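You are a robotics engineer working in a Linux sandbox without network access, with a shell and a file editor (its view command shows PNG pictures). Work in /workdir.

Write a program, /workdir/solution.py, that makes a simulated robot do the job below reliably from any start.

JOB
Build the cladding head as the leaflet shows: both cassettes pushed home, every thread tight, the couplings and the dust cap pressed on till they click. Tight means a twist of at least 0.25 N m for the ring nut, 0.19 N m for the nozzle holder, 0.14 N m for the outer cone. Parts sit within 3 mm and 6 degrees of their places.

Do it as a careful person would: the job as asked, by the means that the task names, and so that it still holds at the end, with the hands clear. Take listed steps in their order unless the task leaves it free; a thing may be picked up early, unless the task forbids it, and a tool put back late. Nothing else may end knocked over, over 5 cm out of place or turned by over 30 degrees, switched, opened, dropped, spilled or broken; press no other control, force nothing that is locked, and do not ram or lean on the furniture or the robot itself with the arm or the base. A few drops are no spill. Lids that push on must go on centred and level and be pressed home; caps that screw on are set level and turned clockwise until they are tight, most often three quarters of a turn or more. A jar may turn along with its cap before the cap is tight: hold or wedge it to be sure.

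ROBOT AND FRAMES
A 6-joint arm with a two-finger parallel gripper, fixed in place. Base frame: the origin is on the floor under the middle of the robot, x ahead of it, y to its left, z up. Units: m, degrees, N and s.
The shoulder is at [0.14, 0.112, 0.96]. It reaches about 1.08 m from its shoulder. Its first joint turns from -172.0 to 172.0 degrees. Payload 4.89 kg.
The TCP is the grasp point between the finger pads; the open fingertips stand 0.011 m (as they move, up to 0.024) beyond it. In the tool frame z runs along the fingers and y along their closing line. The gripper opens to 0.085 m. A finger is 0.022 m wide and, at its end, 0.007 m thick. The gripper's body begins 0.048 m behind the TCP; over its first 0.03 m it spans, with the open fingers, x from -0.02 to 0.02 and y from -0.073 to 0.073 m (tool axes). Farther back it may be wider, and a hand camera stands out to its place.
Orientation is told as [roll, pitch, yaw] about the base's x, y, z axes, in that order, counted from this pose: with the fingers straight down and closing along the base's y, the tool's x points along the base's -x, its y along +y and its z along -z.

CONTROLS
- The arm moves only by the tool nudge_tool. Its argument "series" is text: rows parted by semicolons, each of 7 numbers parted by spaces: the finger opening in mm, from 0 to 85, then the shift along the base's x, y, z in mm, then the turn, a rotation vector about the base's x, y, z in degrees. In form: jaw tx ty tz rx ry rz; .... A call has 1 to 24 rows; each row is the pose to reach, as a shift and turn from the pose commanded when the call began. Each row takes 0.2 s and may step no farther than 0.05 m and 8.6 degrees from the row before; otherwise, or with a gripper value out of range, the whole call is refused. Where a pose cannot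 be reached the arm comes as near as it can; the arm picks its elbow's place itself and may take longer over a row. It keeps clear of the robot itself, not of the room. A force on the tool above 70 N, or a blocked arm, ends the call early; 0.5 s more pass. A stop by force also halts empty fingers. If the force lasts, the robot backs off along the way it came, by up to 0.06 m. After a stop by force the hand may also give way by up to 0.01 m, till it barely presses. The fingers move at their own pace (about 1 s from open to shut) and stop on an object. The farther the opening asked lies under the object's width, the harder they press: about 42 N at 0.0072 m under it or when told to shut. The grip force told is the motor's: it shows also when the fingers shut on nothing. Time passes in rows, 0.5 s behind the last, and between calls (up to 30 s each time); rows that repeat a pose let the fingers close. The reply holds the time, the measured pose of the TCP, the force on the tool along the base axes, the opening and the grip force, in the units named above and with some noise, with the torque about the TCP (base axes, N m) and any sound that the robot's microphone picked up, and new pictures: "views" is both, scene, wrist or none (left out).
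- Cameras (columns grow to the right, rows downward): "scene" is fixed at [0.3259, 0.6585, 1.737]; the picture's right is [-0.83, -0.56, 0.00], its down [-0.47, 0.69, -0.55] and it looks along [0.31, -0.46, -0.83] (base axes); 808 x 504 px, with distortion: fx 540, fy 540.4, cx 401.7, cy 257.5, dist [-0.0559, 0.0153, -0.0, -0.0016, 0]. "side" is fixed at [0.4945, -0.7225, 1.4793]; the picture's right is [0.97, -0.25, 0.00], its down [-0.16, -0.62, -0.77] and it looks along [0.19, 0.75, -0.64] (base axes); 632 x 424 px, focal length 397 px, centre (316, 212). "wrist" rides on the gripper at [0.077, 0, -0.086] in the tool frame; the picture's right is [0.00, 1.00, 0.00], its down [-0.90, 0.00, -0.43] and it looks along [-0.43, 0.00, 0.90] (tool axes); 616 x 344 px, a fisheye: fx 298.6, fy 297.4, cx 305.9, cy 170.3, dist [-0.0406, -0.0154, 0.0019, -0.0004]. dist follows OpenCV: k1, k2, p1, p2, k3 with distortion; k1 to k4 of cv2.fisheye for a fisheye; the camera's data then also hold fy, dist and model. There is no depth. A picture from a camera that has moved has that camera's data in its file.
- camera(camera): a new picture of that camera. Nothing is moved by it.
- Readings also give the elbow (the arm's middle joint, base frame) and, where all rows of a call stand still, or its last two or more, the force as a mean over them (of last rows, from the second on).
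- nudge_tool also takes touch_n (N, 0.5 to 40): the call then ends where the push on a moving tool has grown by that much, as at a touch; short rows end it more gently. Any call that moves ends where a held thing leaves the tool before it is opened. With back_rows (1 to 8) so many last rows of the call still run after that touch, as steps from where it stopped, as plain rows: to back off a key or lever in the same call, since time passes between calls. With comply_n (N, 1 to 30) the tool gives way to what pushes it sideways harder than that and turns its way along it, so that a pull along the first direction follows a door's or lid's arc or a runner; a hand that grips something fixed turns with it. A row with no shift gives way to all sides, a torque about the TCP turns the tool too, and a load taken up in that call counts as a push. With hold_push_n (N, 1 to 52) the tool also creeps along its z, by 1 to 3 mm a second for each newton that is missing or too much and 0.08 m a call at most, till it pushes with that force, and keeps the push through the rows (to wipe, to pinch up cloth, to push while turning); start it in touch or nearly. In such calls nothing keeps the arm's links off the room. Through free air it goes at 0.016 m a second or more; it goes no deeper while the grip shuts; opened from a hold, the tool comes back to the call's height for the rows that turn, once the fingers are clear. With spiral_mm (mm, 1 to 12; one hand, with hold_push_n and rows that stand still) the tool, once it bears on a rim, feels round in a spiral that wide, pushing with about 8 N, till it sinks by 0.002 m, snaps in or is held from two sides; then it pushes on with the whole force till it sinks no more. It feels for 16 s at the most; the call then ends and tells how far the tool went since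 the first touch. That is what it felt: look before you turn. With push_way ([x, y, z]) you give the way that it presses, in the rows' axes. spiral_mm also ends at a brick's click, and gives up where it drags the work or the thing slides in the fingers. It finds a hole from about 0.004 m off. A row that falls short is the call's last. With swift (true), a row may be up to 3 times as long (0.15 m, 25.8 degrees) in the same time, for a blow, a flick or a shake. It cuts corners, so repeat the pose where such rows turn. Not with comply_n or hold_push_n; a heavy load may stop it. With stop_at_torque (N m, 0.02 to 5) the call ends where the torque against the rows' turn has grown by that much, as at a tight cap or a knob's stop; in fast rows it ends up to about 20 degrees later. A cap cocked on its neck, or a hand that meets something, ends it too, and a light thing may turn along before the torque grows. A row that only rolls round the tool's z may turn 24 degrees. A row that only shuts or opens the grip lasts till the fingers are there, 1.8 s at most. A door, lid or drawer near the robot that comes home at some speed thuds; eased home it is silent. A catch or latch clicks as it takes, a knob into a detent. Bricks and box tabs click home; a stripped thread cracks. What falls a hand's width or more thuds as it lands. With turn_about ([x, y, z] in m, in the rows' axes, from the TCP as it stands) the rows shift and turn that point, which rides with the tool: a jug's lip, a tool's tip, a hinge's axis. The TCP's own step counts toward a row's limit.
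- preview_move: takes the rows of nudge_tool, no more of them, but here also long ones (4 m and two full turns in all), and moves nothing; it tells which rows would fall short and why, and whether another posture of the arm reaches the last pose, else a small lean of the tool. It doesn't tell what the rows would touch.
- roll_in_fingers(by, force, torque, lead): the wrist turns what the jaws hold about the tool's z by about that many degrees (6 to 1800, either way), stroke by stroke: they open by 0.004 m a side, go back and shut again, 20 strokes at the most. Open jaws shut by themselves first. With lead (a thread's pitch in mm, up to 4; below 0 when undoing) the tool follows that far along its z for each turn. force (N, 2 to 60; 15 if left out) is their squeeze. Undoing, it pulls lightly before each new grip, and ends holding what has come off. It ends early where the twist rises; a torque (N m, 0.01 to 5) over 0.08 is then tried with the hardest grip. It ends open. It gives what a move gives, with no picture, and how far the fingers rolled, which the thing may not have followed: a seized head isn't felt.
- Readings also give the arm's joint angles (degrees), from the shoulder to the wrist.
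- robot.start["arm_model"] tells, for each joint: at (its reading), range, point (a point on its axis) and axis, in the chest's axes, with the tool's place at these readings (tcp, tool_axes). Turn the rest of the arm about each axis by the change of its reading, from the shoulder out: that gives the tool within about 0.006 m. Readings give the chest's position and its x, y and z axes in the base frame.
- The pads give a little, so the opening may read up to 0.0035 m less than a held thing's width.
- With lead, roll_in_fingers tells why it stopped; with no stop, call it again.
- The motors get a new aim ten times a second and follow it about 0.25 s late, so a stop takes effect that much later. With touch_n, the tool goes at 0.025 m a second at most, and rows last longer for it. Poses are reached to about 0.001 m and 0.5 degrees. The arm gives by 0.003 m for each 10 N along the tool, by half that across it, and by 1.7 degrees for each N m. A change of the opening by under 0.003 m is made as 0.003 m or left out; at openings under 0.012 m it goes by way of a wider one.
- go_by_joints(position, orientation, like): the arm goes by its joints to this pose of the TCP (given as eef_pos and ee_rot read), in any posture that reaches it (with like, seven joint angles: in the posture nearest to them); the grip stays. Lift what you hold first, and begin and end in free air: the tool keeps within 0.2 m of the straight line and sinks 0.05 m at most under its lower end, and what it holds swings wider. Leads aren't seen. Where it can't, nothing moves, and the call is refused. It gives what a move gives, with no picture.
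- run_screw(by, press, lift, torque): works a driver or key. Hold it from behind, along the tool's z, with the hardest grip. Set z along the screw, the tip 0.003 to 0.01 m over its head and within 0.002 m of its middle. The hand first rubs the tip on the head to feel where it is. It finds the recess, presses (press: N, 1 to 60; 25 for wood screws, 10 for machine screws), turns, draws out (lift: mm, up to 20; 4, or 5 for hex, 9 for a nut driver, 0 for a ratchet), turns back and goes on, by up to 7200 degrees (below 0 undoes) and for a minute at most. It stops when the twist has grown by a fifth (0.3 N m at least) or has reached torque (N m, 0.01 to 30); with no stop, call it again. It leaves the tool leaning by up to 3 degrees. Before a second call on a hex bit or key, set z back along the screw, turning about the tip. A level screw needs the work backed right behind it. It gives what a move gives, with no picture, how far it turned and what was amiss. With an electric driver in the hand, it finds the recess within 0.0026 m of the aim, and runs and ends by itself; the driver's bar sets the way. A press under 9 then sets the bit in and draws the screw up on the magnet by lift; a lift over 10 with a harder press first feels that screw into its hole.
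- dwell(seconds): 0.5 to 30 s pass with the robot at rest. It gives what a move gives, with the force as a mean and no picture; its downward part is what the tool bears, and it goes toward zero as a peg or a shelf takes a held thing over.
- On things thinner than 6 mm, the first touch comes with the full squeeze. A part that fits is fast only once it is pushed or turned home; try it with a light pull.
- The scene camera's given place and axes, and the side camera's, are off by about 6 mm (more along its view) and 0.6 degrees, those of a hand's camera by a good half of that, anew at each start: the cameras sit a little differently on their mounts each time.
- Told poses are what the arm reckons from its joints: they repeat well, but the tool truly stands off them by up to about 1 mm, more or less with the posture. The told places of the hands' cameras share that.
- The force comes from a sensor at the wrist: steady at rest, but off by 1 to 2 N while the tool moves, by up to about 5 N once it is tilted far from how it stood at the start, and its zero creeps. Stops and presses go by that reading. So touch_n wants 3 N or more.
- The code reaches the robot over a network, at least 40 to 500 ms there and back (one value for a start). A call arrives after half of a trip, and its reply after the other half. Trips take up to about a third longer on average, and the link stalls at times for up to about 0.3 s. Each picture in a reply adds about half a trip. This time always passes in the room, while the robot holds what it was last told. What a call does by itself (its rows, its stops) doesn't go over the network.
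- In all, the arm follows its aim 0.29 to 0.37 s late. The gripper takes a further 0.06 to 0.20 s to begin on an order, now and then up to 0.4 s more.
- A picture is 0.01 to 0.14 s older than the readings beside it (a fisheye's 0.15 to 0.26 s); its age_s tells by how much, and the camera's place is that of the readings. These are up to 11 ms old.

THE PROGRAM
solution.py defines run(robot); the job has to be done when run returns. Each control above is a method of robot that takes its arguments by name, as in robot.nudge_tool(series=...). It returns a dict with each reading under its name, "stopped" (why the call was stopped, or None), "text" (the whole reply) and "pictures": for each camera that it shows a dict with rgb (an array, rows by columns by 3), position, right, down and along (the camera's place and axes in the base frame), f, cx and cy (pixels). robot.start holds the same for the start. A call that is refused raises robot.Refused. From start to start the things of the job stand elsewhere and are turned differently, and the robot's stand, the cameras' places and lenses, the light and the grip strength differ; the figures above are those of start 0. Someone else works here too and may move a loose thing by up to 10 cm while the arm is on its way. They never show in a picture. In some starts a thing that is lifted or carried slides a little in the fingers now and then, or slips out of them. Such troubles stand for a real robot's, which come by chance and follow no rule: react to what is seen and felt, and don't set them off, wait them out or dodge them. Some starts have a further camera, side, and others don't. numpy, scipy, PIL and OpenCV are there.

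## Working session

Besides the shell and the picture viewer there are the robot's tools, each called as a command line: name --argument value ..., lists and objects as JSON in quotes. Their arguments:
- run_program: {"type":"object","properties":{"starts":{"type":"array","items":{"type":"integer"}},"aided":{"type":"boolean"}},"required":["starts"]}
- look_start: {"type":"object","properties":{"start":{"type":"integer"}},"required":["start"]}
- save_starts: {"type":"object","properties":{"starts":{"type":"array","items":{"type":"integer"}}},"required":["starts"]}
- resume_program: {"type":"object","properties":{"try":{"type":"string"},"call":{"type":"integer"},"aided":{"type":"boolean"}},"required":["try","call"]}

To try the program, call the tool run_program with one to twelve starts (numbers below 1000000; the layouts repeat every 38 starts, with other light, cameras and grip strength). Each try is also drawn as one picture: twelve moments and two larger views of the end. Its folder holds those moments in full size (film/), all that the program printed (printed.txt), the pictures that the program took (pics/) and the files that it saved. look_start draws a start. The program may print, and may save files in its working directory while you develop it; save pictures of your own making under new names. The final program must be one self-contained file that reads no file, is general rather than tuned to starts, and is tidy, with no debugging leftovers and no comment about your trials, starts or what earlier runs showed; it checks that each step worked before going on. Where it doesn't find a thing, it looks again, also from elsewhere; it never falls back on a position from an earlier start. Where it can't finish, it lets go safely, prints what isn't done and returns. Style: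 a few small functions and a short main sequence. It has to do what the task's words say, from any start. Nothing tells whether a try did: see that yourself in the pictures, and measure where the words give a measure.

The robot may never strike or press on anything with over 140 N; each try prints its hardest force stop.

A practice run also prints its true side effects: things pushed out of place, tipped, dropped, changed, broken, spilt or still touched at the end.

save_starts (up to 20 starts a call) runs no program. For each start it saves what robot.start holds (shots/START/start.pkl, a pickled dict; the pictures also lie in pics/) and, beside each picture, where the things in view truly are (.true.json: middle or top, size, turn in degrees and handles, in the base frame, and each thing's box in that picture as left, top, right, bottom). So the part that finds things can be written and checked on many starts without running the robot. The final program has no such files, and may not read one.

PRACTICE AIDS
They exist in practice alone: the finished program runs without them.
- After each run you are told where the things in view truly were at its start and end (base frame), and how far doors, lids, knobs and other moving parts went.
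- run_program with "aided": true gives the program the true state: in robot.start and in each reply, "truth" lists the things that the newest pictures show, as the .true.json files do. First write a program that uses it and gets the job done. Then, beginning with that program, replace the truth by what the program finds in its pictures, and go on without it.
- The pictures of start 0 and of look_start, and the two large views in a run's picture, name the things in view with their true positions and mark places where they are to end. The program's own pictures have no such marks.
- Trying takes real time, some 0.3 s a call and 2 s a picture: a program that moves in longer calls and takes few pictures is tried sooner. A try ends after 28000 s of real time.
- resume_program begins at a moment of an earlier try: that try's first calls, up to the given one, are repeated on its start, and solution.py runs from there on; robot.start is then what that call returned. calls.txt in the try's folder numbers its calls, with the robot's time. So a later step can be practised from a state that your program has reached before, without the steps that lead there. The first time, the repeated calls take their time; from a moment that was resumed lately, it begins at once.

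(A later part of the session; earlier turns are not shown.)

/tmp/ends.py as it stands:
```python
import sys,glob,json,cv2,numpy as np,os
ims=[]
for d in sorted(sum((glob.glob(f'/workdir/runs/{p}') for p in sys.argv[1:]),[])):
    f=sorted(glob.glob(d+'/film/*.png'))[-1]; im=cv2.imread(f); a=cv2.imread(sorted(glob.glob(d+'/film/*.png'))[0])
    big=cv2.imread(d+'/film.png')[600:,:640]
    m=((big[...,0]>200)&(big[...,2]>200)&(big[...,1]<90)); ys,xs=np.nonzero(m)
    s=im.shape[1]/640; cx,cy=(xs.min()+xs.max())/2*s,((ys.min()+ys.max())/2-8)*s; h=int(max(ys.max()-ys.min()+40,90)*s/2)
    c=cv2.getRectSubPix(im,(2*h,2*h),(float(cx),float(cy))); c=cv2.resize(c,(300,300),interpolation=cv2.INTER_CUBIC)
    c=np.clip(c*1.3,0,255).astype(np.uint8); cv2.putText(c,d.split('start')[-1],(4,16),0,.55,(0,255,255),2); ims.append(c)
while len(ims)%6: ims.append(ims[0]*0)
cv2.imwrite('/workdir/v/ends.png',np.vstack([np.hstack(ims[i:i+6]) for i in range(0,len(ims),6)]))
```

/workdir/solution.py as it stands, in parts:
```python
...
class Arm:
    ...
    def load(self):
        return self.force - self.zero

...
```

run_program --starts '[190029,190030,190031,190032,190033,190034,190035,190036,190037]'

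```text
start 190029: the program ran to its end; ended at 1403 s after 370 calls; force stops 0; side effects: none; picture: runs/050_start190029/film.png
truly, at the start (base frame, m): lens cassette middle [0.526, 0.518, 0.747], turned -76.0 degrees; window cassette middle [0.47, 0.384, 0.747], turned -16.0 degrees; insulator ring middle [0.563, 0.622, 0.745], turned 85.0 degrees; cooling jacket middle [0.671, 0.492, 0.751], turned 40.0 degrees; spacer ring middle [0.504, 0.758, 0.745], turned -19.0 degrees; jet carrier middle [0.677, 0.823, 0.755], turned 48.0 degrees; gas diffuser middle [0.783, 0.564, 0.745], turned -66.0 degrees; inner cone middle [0.513, 0.229, 0.758], turned 51.0 degrees; powder jet middle [0.497, 0.169, 0.764], turned -133.0 degrees; powder jet middle [0.577, -0.03, 0.764], turned -97.0 degrees; powder jet middle [0.568, 0.301, 0.764], turned 120.0 degrees; powder jet middle [0.566, 0.196, 0.764], turned -166.0 degrees; blue coupling middle [0.811, 0.198, 0.748], turned 111.0 degrees; red coupling middle [0.549, 0.135, 0.748], turned 96.0 degrees; green coupling middle [0.837, 0.363, 0.748], turned 29.0 degrees; ring nut middle [0.693, 0.218, 0.747], turned -48.0 degrees
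truly, at the end (base frame, m): lens cassette middle [0.652, 0.35, 0.765], turned -90.0 degrees; window cassette middle [0.652, 0.35, 0.789], turned -90.0 degrees; insulator ring middle [0.675, 0.35, 0.811], turned 100.0 degrees; cooling jacket middle [0.675, 0.35, 0.827], turned -51.0 degrees; spacer ring middle [0.675, 0.35, 0.843], turned -49.0 degrees; jet carrier middle [0.675, 0.35, 0.863], turned 0.0 degrees; gas diffuser middle [0.676, 0.35, 0.877], turned -81.0 degrees; inner cone middle [0.675, 0.35, 0.936], turned 45.0 degrees; powder jet middle [0.71, 0.385, 0.883], turned -87.0 degrees; powder jet middle [0.641, 0.385, 0.883], turned -127.0 degrees; powder jet middle [0.71, 0.315, 0.883], turned 30.0 degrees; powder jet middle [0.64, 0.315, 0.883], turned -121.0 degrees; blue coupling middle [0.655, 0.412, 0.813], turned 90.0 degrees; red coupling middle [0.695, 0.412, 0.813], turned 112.0 degrees; green coupling middle [0.676, 0.288, 0.813], turned -46.0 degrees; ring nut middle [0.675, 0.35, 0.889], turned -131.0 degrees
The cladding head is built.

start 190030: the program ran to its end; ended at 1516 s after 430 calls; force stops 0; side effects: none; picture: runs/050_start190030/film.png
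truly, at the start (base frame, m): lens cassette middle [0.652, 0.621, 0.747], turned -77.0 degrees; window cassette middle [0.619, -0.009, 0.747], turned 55.0 degrees; insulator ring middle [0.626, 0.534, 0.745], turned -68.0 degrees; cooling jacket middle [0.669, 0.094, 0.751], turned -25.0 degrees; spacer ring middle [0.689, 0.392, 0.745], turned 172.0 degrees; jet carrier middle [0.882, 0.491, 0.755], turned 50.0 degrees; gas diffuser middle [0.784, 0.359, 0.745], turned -90.0 degrees; inner cone middle [0.883, -0.205, 0.758], turned -161.0 degrees; powder jet middle [0.857, -0.198, 0.747], turned 139.0 degrees; powder jet middle [0.67, 0.183, 0.764], turned 175.0 degrees; powder jet middle [0.739, -0.037, 0.764], turned -66.0 degrees; powder jet middle [0.613, -0.264, 0.764], turned -126.0 degrees; blue coupling middle [0.947, -0.087, 0.748], turned -2.0 degrees; red coupling middle [0.815, -0.355, 0.748], turned 68.0 degrees; green coupling middle [0.75, 0.022, 0.748], turned -23.0 degrees; ring nut middle [0.517, 0.297, 0.747], turned -10.0 degrees
truly, at the end (base frame, m): lens cassette middle [0.751, 0.15, 0.765], turned -90.0 degrees; window cassette middle [0.751, 0.15, 0.789], turned -90.0 degrees; insulator ring middle [0.775, 0.15, 0.811], turned -82.0 degrees; cooling jacket middle [0.775, 0.151, 0.827], turned -40.0 degrees; spacer ring middle [0.775, 0.15, 0.843], turned 157.0 degrees; jet carrier middle [0.775, 0.15, 0.863], turned 0.0 degrees; gas diffuser middle [0.775, 0.15, 0.877], turned -105.0 degrees; inner cone middle [0.775, 0.15, 0.936], turned -121.0 degrees; powder jet middle [0.74, 0.115, 0.883], turned 64.0 degrees; powder jet middle [0.74, 0.185, 0.883], turned 130.0 degrees; powder jet middle [0.81, 0.185, 0.883], turned -8.0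 degrees; powder jet middle [0.81, 0.115, 0.883], turned -125.0 degrees; blue coupling middle [0.755, 0.212, 0.813], turned -60.0 degrees; red coupling middle [0.795, 0.212, 0.813], turned 94.0 degrees; green coupling middle [0.775, 0.088, 0.813], turned -112.0 degrees; ring nut middle [0.775, 0.15, 0.889], turned -45.0 degrees
The cladding head is built.

start 190031: the program ran to its end; ended at 1342 s after 381 calls; force stops 0; side effects: none; picture: runs/050_start190031/film.png
truly, at the start (base frame, m): lens cassette middle [0.546, 0.152, 0.747], turned -3.0 degrees; window cassette middle [0.857, 0.027, 0.747], turned 53.0 degrees; insulator ring middle [0.744, 0.447, 0.745], turned 9.0 degrees; cooling jacket middle [0.548, 0.333, 0.751], turned -122.0 degrees; spacer ring middle [0.545, 0.453, 0.745], turned -145.0 degrees; jet carrier middle [0.663, 0.584, 0.755], turned 78.0 degrees; gas diffuser middle [0.628, 0.483, 0.745], turned 81.0 degrees; inner cone middle [0.432, 0.061, 0.758], turned 124.0 degrees; powder jet middle [0.783, 0.007, 0.764], turned 84.0 degrees; powder jet middle [0.489, 0.063, 0.764], turned -19.0 degrees; powder jet middle [0.588, -0.037, 0.764], turned -92.0 degrees; powder jet middle [0.665, 0.166, 0.764], turned 22.0 degrees; blue coupling middle [0.61, 0.162, 0.748], turned 154.0 degrees; red coupling middle [0.697, 0.106, 0.748], turned -178.0 degrees; green coupling middle [0.752, 0.356, 0.748], turned -30.0 degrees; ring nut middle [0.462, 0.431, 0.747], turned 104.0 degrees
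truly, at the end (base frame, m): lens cassette middle [0.652, 0.3, 0.765], turned -90.0 degrees; window cassette middle [0.652, 0.3, 0.789], turned -90.0 degrees; insulator ring middle [0.675, 0.3, 0.811], turned -81.0 degrees; cooling jacket middle [0.675, 0.3, 0.827], turned -108.0 degrees; spacer ring middle [0.675, 0.3, 0.843], turned -160.0 degrees; jet carrier middle [0.675, 0.3, 0.863], turned 90.0 degrees; gas diffuser middle [0.676, 0.3, 0.877], turned 66.0 degrees; inner cone middle [0.675, 0.3, 0.936], turned 153.0 degrees; powder jet middle [0.64, 0.335, 0.883], turned 54.0 degrees; powder jet middle [0.71, 0.335, 0.883], turned 41.0 degrees; powder jet middle [0.71, 0.266, 0.883], turned -123.0 degrees; powder jet middle [0.64, 0.265, 0.883], turned 21.0 degrees; blue coupling middle [0.655, 0.362, 0.813], turned 89.0 degrees; red coupling middle [0.695, 0.362, 0.813], turned 176.0 degrees; green coupling middle [0.676, 0.238, 0.813], turned -19.0 degrees; ring nut middle [0.675, 0.3, 0.889], turned 67.0 degrees
The cladding head is built.

start 190032: the program ran to its end; ended at 1450 s after 409 calls; force stops 0; side effects: none; picture: runs/050_start190032/film.png
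truly, at the start (base frame, m): lens cassette middle [0.611, 0.2, 0.747], turned 3.0 degrees; window cassette middle [0.731, -0.306, 0.747], turned -90.0 degrees; insulator ring middle [0.691, 0.337, 0.745], turned 26.0 degrees; cooling jacket middle [0.557, 0.02, 0.751], turned 161.0 degrees; spacer ring middle [0.863, 0.109, 0.745], turned 45.0 degrees; jet carrier middle [0.72, 0.223, 0.755], turned -98.0 degrees; gas diffuser middle [0.649, -0.027, 0.745], turned 99.0 degrees; inner cone middle [0.535, -0.627, 0.758], turned 70.0 degrees; powder jet middle [0.586, -0.156, 0.764], turned -117.0 degrees; powder jet middle [0.533, -0.529, 0.764], turned 95.0 degrees; powder jet middle [0.585, -0.561, 0.764], turned 152.0 degrees; powder jet middle [0.747, -0.446, 0.764], turned -103.0 degrees; blue coupling middle [0.782, -0.521, 0.748], turned 130.0 degrees; red coupling middle [0.64, -0.638, 0.748], turned 156.0 degrees; green coupling middle [0.437, -0.334, 0.748], turned -170.0 degrees; ring nut middle [0.545, -0.266, 0.747], turned 9.0 degrees
truly, at the end (base frame, m): lens cassette middle [0.651, -0.15, 0.765], turned -90.0 degrees; window cassette middle [0.651, -0.15, 0.789], turned -90.0 degrees; insulator ring middle [0.675, -0.15, 0.811], turned 22.0 degrees; cooling jacket middle [0.675, -0.15, 0.827], turned 146.0 degrees; spacer ring middle [0.675, -0.15, 0.843], turned 15.0 degrees; jet carrier middle [0.675, -0.15, 0.863], turned -90.0 degrees; gas diffuser middle [0.675, -0.15, 0.877], turned 159.0 degrees; inner cone middle [0.675, -0.15, 0.936], turned 114.0 degrees; powder jet middle [0.71, -0.115, 0.883], turned -27.0 degrees; powder jet middle [0.64, -0.115, 0.883], turned 110.0 degrees; powder jet middle [0.71, -0.184, 0.883], turned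 168.0 degrees; powder jet middle [0.64, -0.184, 0.883], turned 151.0 degrees; blue coupling middle [0.655, -0.088, 0.813], turned 167.0 degrees; red coupling middle [0.695, -0.088, 0.813], turned 64.0 degrees; green coupling middle [0.675, -0.212, 0.813], turned -60.0 degrees; ring nut middle [0.675, -0.15, 0.889], turned 2.0 degrees
The cladding head is built.

start 190033: the program ran to its end; ended at 1516 s after 436 calls; force stops 0; side effects: none; picture: runs/050_start190033/film.png
truly, at the start (base frame, m): lens cassette middle [0.531, 0.597, 0.747], turned -48.0 degrees; window cassette middle [0.737, 0.226, 0.747], turned 73.0 degrees; insulator ring middle [0.478, 0.526, 0.745], turned 43.0 degrees; cooling jacket middle [0.484, 0.408, 0.751], turned -73.0 degrees; spacer ring middle [0.413, 0.458, 0.745], turned -159.0 degrees; jet carrier middle [0.325, 0.54, 0.755], turned 88.0 degrees; gas diffuser middle [0.554, 0.36, 0.745], turned -16.0 degrees; inner cone middle [0.795, 0.033, 0.758], turned -22.0 degrees; powder jet middle [0.716, 0.054, 0.764], turned -4.0 degrees; powder jet middle [0.78, 0.071, 0.764], turned 88.0 degrees; powder jet middle [0.795, 0.342, 0.764], turned -64.0 degrees; powder jet middle [0.715, 0.136, 0.764], turned -106.0 degrees; blue coupling middle [0.725, -0.029, 0.748], turned 82.0 degrees; red coupling middle [0.817, 0.112, 0.748], turned -28.0 degrees; green coupling middle [0.858, 0.01, 0.748], turned 169.0 degrees; ring nut middle [0.705, 0.492, 0.747], turned 36.0 degrees
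truly, at the end (base frame, m): lens cassette middle [0.638, 0.355, 0.765], turned -45.0 degrees; window cassette middle [0.638, 0.355, 0.789], turned -44.0 degrees; insulator ring middle [0.654, 0.371, 0.811], turned 13.0 degrees; cooling jacket middle [0.654, 0.371, 0.827], turned -89.0 degrees; spacer ring middle [0.654, 0.372, 0.843], turned 116.0 degrees; jet carrier middle [0.654, 0.372, 0.863], turned 45.0 degrees; gas diffuser middle [0.654, 0.371, 0.877], turned -46.0 degrees; inner cone middle [0.654, 0.371, 0.936], turned 15.0 degrees; powder jet middle [0.654, 0.322, 0.883], turned -95.0 degrees; powder jet middle [0.605, 0.372, 0.883], turned 88.0 degrees; powder jet middle [0.704, 0.371, 0.883], turned -80.0 degrees; powder jet middle [0.654, 0.421, 0.883], turned -15.0 degrees; blue coupling middle [0.596, 0.401, 0.813], turned 138.0 degrees; red coupling middle [0.624, 0.429, 0.813], turned 146.0 degrees; green coupling middle [0.698, 0.327, 0.813], turned -44.0 degrees; ring nut middle [0.654, 0.371, 0.889], turned 17.0 degrees
The cladding head is built.

start 190034: the program ran to its end; ended at 1409 s after 405 calls; force stops 0; side effects: none; picture: runs/050_start190034/film.png
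truly, at the start (base frame, m): lens cassette middle [0.936, 0.386, 0.747], turned -55.0 degrees; window cassette middle [0.644, -0.024, 0.747], turned 107.0 degrees; insulator ring middle [0.793, 0.47, 0.745], turned -123.0 degrees; cooling jacket middle [0.925, 0.502, 0.751], turned -124.0 degrees; spacer ring middle [0.698, 0.472, 0.745], turned 31.0 degrees; jet carrier middle [0.834, 0.633, 0.755], turned 124.0 degrees; gas diffuser middle [0.935, 0.201, 0.745], turned 179.0 degrees; inner cone middle [0.653, -0.195, 0.758], turned -113.0 degrees; powder jet middle [0.961, 0.066, 0.764], turned -170.0 degrees; powder jet middle [0.864, 0.048, 0.764], turned -170.0 degrees; powder jet middle [0.62, -0.13, 0.764], turned 143.0 degrees; powder jet middle [0.751, -0.197, 0.764], turned -93.0 degrees; blue coupling middle [0.728, -0.028, 0.748], turned -104.0 degrees; red coupling middle [0.942, 0.111, 0.748], turned 126.0 degrees; green coupling middle [0.699, 0.236, 0.748], turned -172.0 degrees; ring nut middle [0.677, 0.587, 0.747], turned -98.0 degrees
truly, at the end (base frame, m): lens cassette middle [0.801, 0.25, 0.765], turned -90.0 degrees; window cassette middle [0.801, 0.25, 0.789], turned -90.0 degrees; insulator ring middle [0.825, 0.25, 0.811], turned -123.0 degrees; cooling jacket middle [0.825, 0.25, 0.827], turned -122.0 degrees; spacer ring middle [0.825, 0.25, 0.843], turned 16.0 degrees; jet carrier middle [0.825, 0.25, 0.863], turned 89.0 degrees; gas diffuser middle [0.825, 0.25, 0.877], turned 164.0 degrees; inner cone middle [0.825, 0.25, 0.936], turned -68.0 degrees; powder jet middle [0.86, 0.215, 0.883], turned -110.0 degrees; powder jet middle [0.86, 0.285, 0.883], turned -125.0 degrees; powder jet middle [0.791, 0.285, 0.883], turned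 125.0 degrees; powder jet middle [0.79, 0.216, 0.883], turned -19.0 degrees; blue coupling middle [0.805, 0.312, 0.813], turned 105.0 degrees; red coupling middle [0.845, 0.312, 0.813], turned 75.0 degrees; green coupling middle [0.825, 0.188, 0.813], turned -72.0 degrees; ring nut middle [0.825, 0.25, 0.889], turned -131.0 degrees
The cladding head is built.

start 190035: the program ran to its end; ended at 1491 s after 406 calls; force stops 0; side effects: none; picture: runs/050_start190035/film.png
truly, at the start (base frame, m): lens cassette middle [0.83, 0.309, 0.747], turned 135.0 degrees; window cassette middle [0.575, 0.293, 0.747], turned 66.0 degrees; insulator ring middle [0.529, 0.44, 0.745], turned -117.0 degrees; cooling jacket middle [0.661, 0.516, 0.751], turned 115.0 degrees; spacer ring middle [0.725, 0.412, 0.745], turned -148.0 degrees; jet carrier middle [0.629, 0.682, 0.755], turned -133.0 degrees; gas diffuser middle [0.813, 0.398, 0.745], turned 125.0 degrees; inner cone middle [0.632, 0.133, 0.758], turned -114.0 degrees; powder jet middle [0.556, 0.143, 0.764], turned 88.0 degrees; powder jet middle [0.802, 0.104, 0.764], turned 104.0 degrees; powder jet middle [0.743, 0.051, 0.764], turned 9.0 degrees; powder jet middle [0.578, 0.047, 0.764], turned 132.0 degrees; blue coupling middle [0.896, -0.02, 0.748], turned -106.0 degrees; red coupling middle [0.839, -0.027, 0.748], turned 129.0 degrees; green coupling middle [0.826, 0.043, 0.748], turned -160.0 degrees; ring nut middle [0.613, 0.103, 0.747], turned -171.0 degrees
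truly, at the end (base frame, m): lens cassette middle [0.702, 0.25, 0.765], turned -90.0 degrees; window cassette middle [0.701, 0.25, 0.789], turned -90.0 degrees; insulator ring middle [0.725, 0.25, 0.811], turned -163.0 degrees; cooling jacket middle [0.725, 0.25, 0.827], turned 128.0 degrees; spacer ring middle [0.725, 0.25, 0.843], turned -148.0 degrees; jet carrier middle [0.725, 0.25, 0.863], turned -180.0 degrees; gas diffuser middle [0.725, 0.25, 0.877], turned 126.0 degrees; inner cone middle [0.725, 0.25, 0.936], turned -107.0 degrees; powder jet middle [0.76, 0.215, 0.883], turned 43.0 degrees; powder jet middle [0.69, 0.285, 0.883], turned 58.0 degrees; powder jet middle [0.76, 0.285, 0.883], turned 55.0 degrees; powder jet middle [0.69, 0.215, 0.883], turned -169.0 degrees; blue coupling middle [0.705, 0.312, 0.813], turned 92.0 degrees; red coupling middle [0.745, 0.312, 0.813], turned 170.0 degrees; green coupling middle [0.725, 0.188, 0.813], turned -52.0 degrees; ring nut middle [0.725, 0.25, 0.889], turned 166.0 degrees
The cladding head is built.

start 190036: the program ran to its end; ended at 1305 s after 372 calls; force stops 0; side effects: none; picture: runs/050_start190036/film.png
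truly, at the start (base frame, m): lens cassette middle [0.845, 0.294, 0.747], turned -121.0 degrees; window cassette middle [0.867, -0.023, 0.747], turned 177.0 degrees; insulator ring middle [0.524, 0.506, 0.745], turned -142.0 degrees; cooling jacket middle [0.886, 0.57, 0.751], turned 76.0 degrees; spacer ring middle [0.641, 0.396, 0.745], turned -150.0 degrees; jet carrier middle [0.646, 0.586, 0.755], turned 113.0 degrees; gas diffuser middle [0.775, 0.481, 0.745], turned -50.0 degrees; inner cone middle [0.636, -0.082, 0.758], turned 47.0 degrees; powder jet middle [0.564, -0.067, 0.764], turned -55.0 degrees; powder jet middle [0.869, 0.209, 0.764], turned 26.0 degrees; powder jet middle [0.807, -0.067, 0.747], turned -87.0 degrees; powder jet middle [0.626, -0.016, 0.764], turned 117.0 degrees; blue coupling middle [0.8, -0.002, 0.748], turned 47.0 degrees; red coupling middle [0.59, 0.039, 0.748], turned 158.0 degrees; green coupling middle [0.79, 0.152, 0.75], turned -40.0 degrees; ring nut middle [0.571, 0.399, 0.747], turned -177.0 degrees
truly, at the end (base frame, m): lens cassette middle [0.701, 0.25, 0.765], turned -90.0 degrees; window cassette middle [0.702, 0.25, 0.789], turned -90.0 degrees; insulator ring middle [0.725, 0.251, 0.811], turned 173.0 degrees; cooling jacket middle [0.725, 0.251, 0.827], turned -128.0 degrees; spacer ring middle [0.725, 0.25, 0.843], turned -165.0 degrees; jet carrier middle [0.725, 0.25, 0.863], turned 90.0 degrees; gas diffuser middle [0.725, 0.251, 0.877], turned -65.0 degrees; inner cone middle [0.725, 0.25, 0.936], turned 76.0 degrees; powder jet middle [0.691, 0.285, 0.883], turned -71.0 degrees; powder jet middle [0.76, 0.216, 0.883], turned -18.0 degrees; powder jet middle [0.691, 0.216, 0.883], turned -99.0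 degrees; powder jet middle [0.76, 0.285, 0.883], turned 176.0 degrees; blue coupling middle [0.705, 0.312, 0.813], turned -100.0 degrees; red coupling middle [0.745, 0.312, 0.812], turned 164.0 degrees; green coupling middle [0.725, 0.188, 0.813], turned -54.0 degrees; ring nut middle [0.725, 0.25, 0.889], turned 142.0 degrees
The cladding head is built.

start 190037: the program ran to its end; ended at 1425 s after 405 calls; force stops 0; side effects: none; picture: runs/050_start190037/film.png
truly, at the start (base frame, m): lens cassette middle [0.727, 0.455, 0.747], turned 9.0 degrees; window cassette middle [0.841, 0.083, 0.747], turned -96.0 degrees; insulator ring middle [0.602, 0.538, 0.745], turned -173.0 degrees; cooling jacket middle [0.688, 0.61, 0.751], turned 106.0 degrees; spacer ring middle [0.718, 0.722, 0.745], turned -77.0 degrees; jet carrier middle [0.865, 0.458, 0.755], turned -180.0 degrees; gas diffuser middle [0.945, 0.563, 0.745], turned -25.0 degrees; inner cone middle [0.927, -0.003, 0.758], turned -47.0 degrees; powder jet middle [0.731, 0.217, 0.764], turned -42.0 degrees; powder jet middle [0.914, 0.242, 0.764], turned 10.0 degrees; powder jet middle [0.713, 0.107, 0.764], turned 131.0 degrees; powder jet middle [0.98, 0.054, 0.764], turned -142.0 degrees; blue coupling middle [0.929, 0.066, 0.748], turned -151.0 degrees; red coupling middle [0.97, -0.075, 0.748], turned -171.0 degrees; green coupling middle [0.977, -0.017, 0.748], turned 54.0 degrees; ring nut middle [0.639, 0.284, 0.747], turned -148.0 degrees
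truly, at the end (base frame, m): lens cassette middle [0.802, 0.25, 0.765], turned -90.0 degrees; window cassette middle [0.802, 0.25, 0.789], turned -90.0 degrees; insulator ring middle [0.825, 0.25, 0.811], turned 127.0 degrees; cooling jacket middle [0.825, 0.25, 0.827], turned 92.0 degrees; spacer ring middle [0.825, 0.25, 0.843], turned -107.0 degrees; jet carrier middle [0.825, 0.25, 0.863], turned -180.0 degrees; gas diffuser middle [0.824, 0.25, 0.877], turned -18.0 degrees; inner cone middle [0.825, 0.25, 0.936], turned -17.0 degrees; powder jet middle [0.86, 0.285, 0.883], turned 138.0 degrees; powder jet middle [0.79, 0.215, 0.883], turned -109.0 degrees; powder jet middle [0.86, 0.216, 0.883], turned 85.0 degrees; powder jet middle [0.79, 0.285, 0.883], turned 174.0 degrees; blue coupling middle [0.805, 0.312, 0.813], turned 140.0 degrees; red coupling middle [0.845, 0.312, 0.813], turned -176.0 degrees; green coupling middle [0.825, 0.188, 0.812], turned -59.0 degrees; ring nut middle [0.825, 0.25, 0.889], turned -164.0 degrees
The cladding head is built.
```

```bash
cd /workdir && sed -i 's/(300,300)/(200,200)/; s/len(ims)%6/len(ims)%9/; s/ims\[i:i+6\]) for i in range(0,len(ims),6)/ims[i:i+9]) for i in range(0,len(ims),9)/' /tmp/ends.py && python3 /tmp/ends.py '048_*' '049_*' '050_*'; cat runs/050_start190033/pics/004_wrist.json | head -c 700; echo; cut -d' ' -f4- runs/050_start190033/calls.txt | sort | uniq -c; md5sum solution.py /tmp/final_1145.py runs/050_start190033/solution.py
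```

```text
{"position": [0.5594, 0.0825, 1.0782], "right": [-0.7046, 0.7097, 0.0013], "down": [0.6385, 0.6331, 0.4377], "along": [0.3098, 0.3092, -0.8991], "f": 298.6, "cx": 305.9, "cy": 170.3, "fy": 297.4, "dist": [-0.0406, -0.0154, 0.0019, -0.0004], "model": "fisheye", "age_s": 0.239}
    425 nudge_tool
     11 roll_in_fingers
ff6b0d90cc25e00ea473e24acd89a354  solution.py
ff6b0d90cc25e00ea473e24acd89a354  /tmp/final_1145.py
ff6b0d90cc25e00ea473e24acd89a354  runs/050_start190033/solution.py
```

View /workdir/v/ends.png

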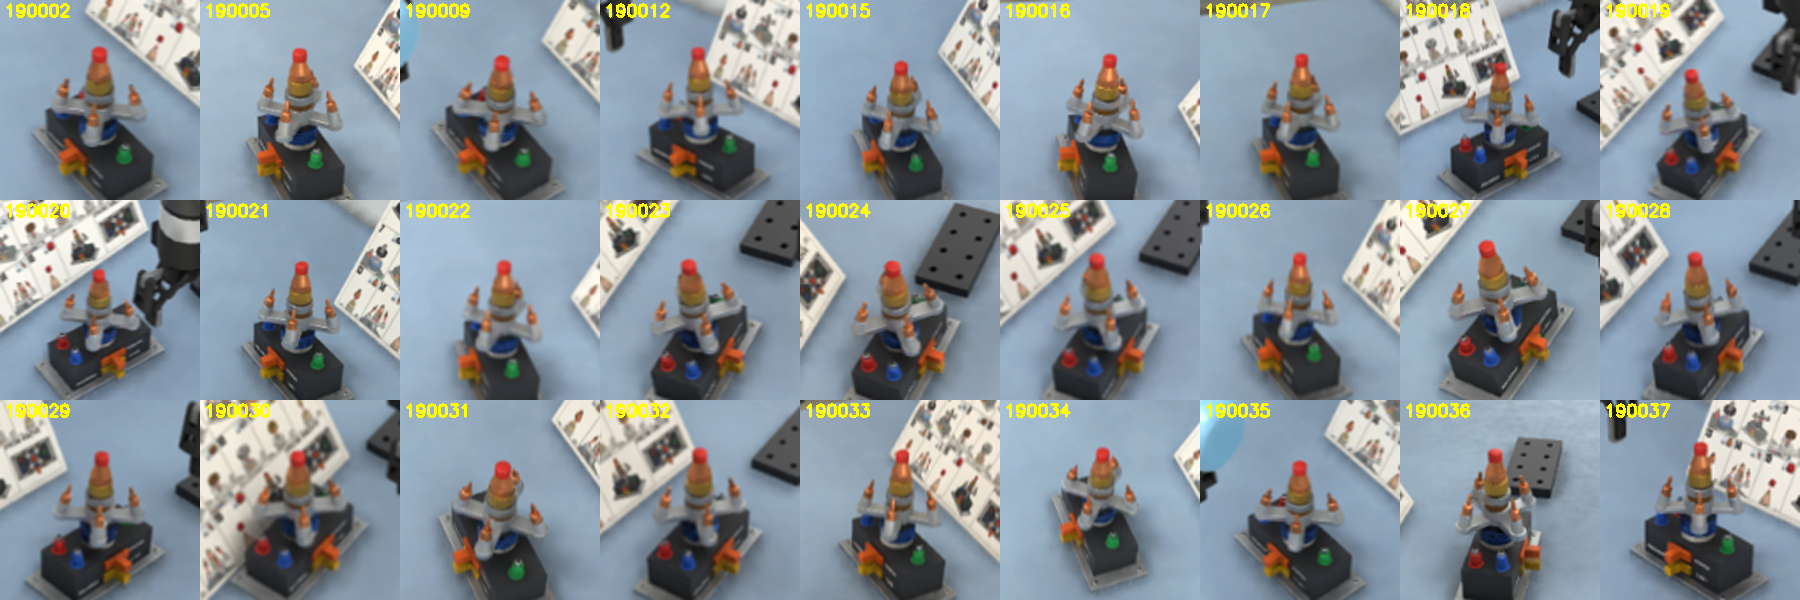

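```bash
cd /workdir && python3 - <<'E'
import glob,json,numpy as np,re
def searches(d):
    J=[json.load(open(f)) for f in sorted(glob.glob(d+'/pics/*_wrist.json'))]; hit=[]
    for j in J:
        p,a=np.array(j['position']),np.array(j['along']); t=(.74-p[2])/a[2]; hit.append((p+t*a,t))
    n=i=0
    while i+2<len(hit):
        if all(np.linalg.norm(hit[i][0]-hit[i+k][0])<.012 for k in (1,2)) and all(min(abs(hit[i+k][1]-x) for x in (.3,.36,.43))<.012 for k in range(3)): n+=1; i+=3
        else: i+=1
    return n
print('check on traced runs (searches from pictures / logged searches / logged slips):')
for d in sorted(glob.glob('runs/03[3-6]_*')+glob.glob('runs/040_*')):
    try: t=open(d+'/trace.txt').read()
    except OSError: continue
    print(searches(d),t.count('STOCK of 3 views'),len(re.findall(r"TROUBLE.*(slipped|come along)",t)),sep='/',end='  ')
R={d.split('start')[-1]:searches(d) for p in ('046','047','048','049','050') for d in sorted(glob.glob(f'runs/{p}_*'))}
print(); print(R); print(len(R),'tries,',sum(v>0 for v in R.values()),'with a search,',sum(R.values()),'searches')
E
grep -nE "open\(|pickle|import os|TODO|start [0-9]" solution.py
```

```text
check on traced runs (searches from pictures / logged searches / logged slips):
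1/1/0  1/1/0  2/2/2  3/3/3  6/6/5  1/1/1  2/2/1  0/0/0  0/0/0  3/3/2  0/0/0  1/1/1  1/1/0  2/2/0  6/6/3  2/2/1  0/0/0  1/1/0  1/1/0  0/0/0  0/0/0  3/3/2  3/3/2  5/5/4  
{'152007': 0, '190000': 2, '190001': 0, '190003': 1, '190004': 0, '190007': 0, '190006': 0, '190008': 1, '190010': 0, '190011': 0, '190013': 1, '190014': 1, '190002': 1, '190005': 0, '190009': 0, '190012': 0, '190015': 0, '190016': 0, '190017': 0, '190018': 0, '190019': 3, '190020': 3, '190021': 4, '190022': 0, '190023': 4, '190024': 1, '190025': 1, '190026': 0, '190027': 1, '190028': 1, '190029': 0, '190030': 3, '190031': 0, '190032': 2, '190033': 4, '190034': 1, '190035': 2, '190036': 1, '190037': 1}
39 tries, 21 with a search, 39 searches
```

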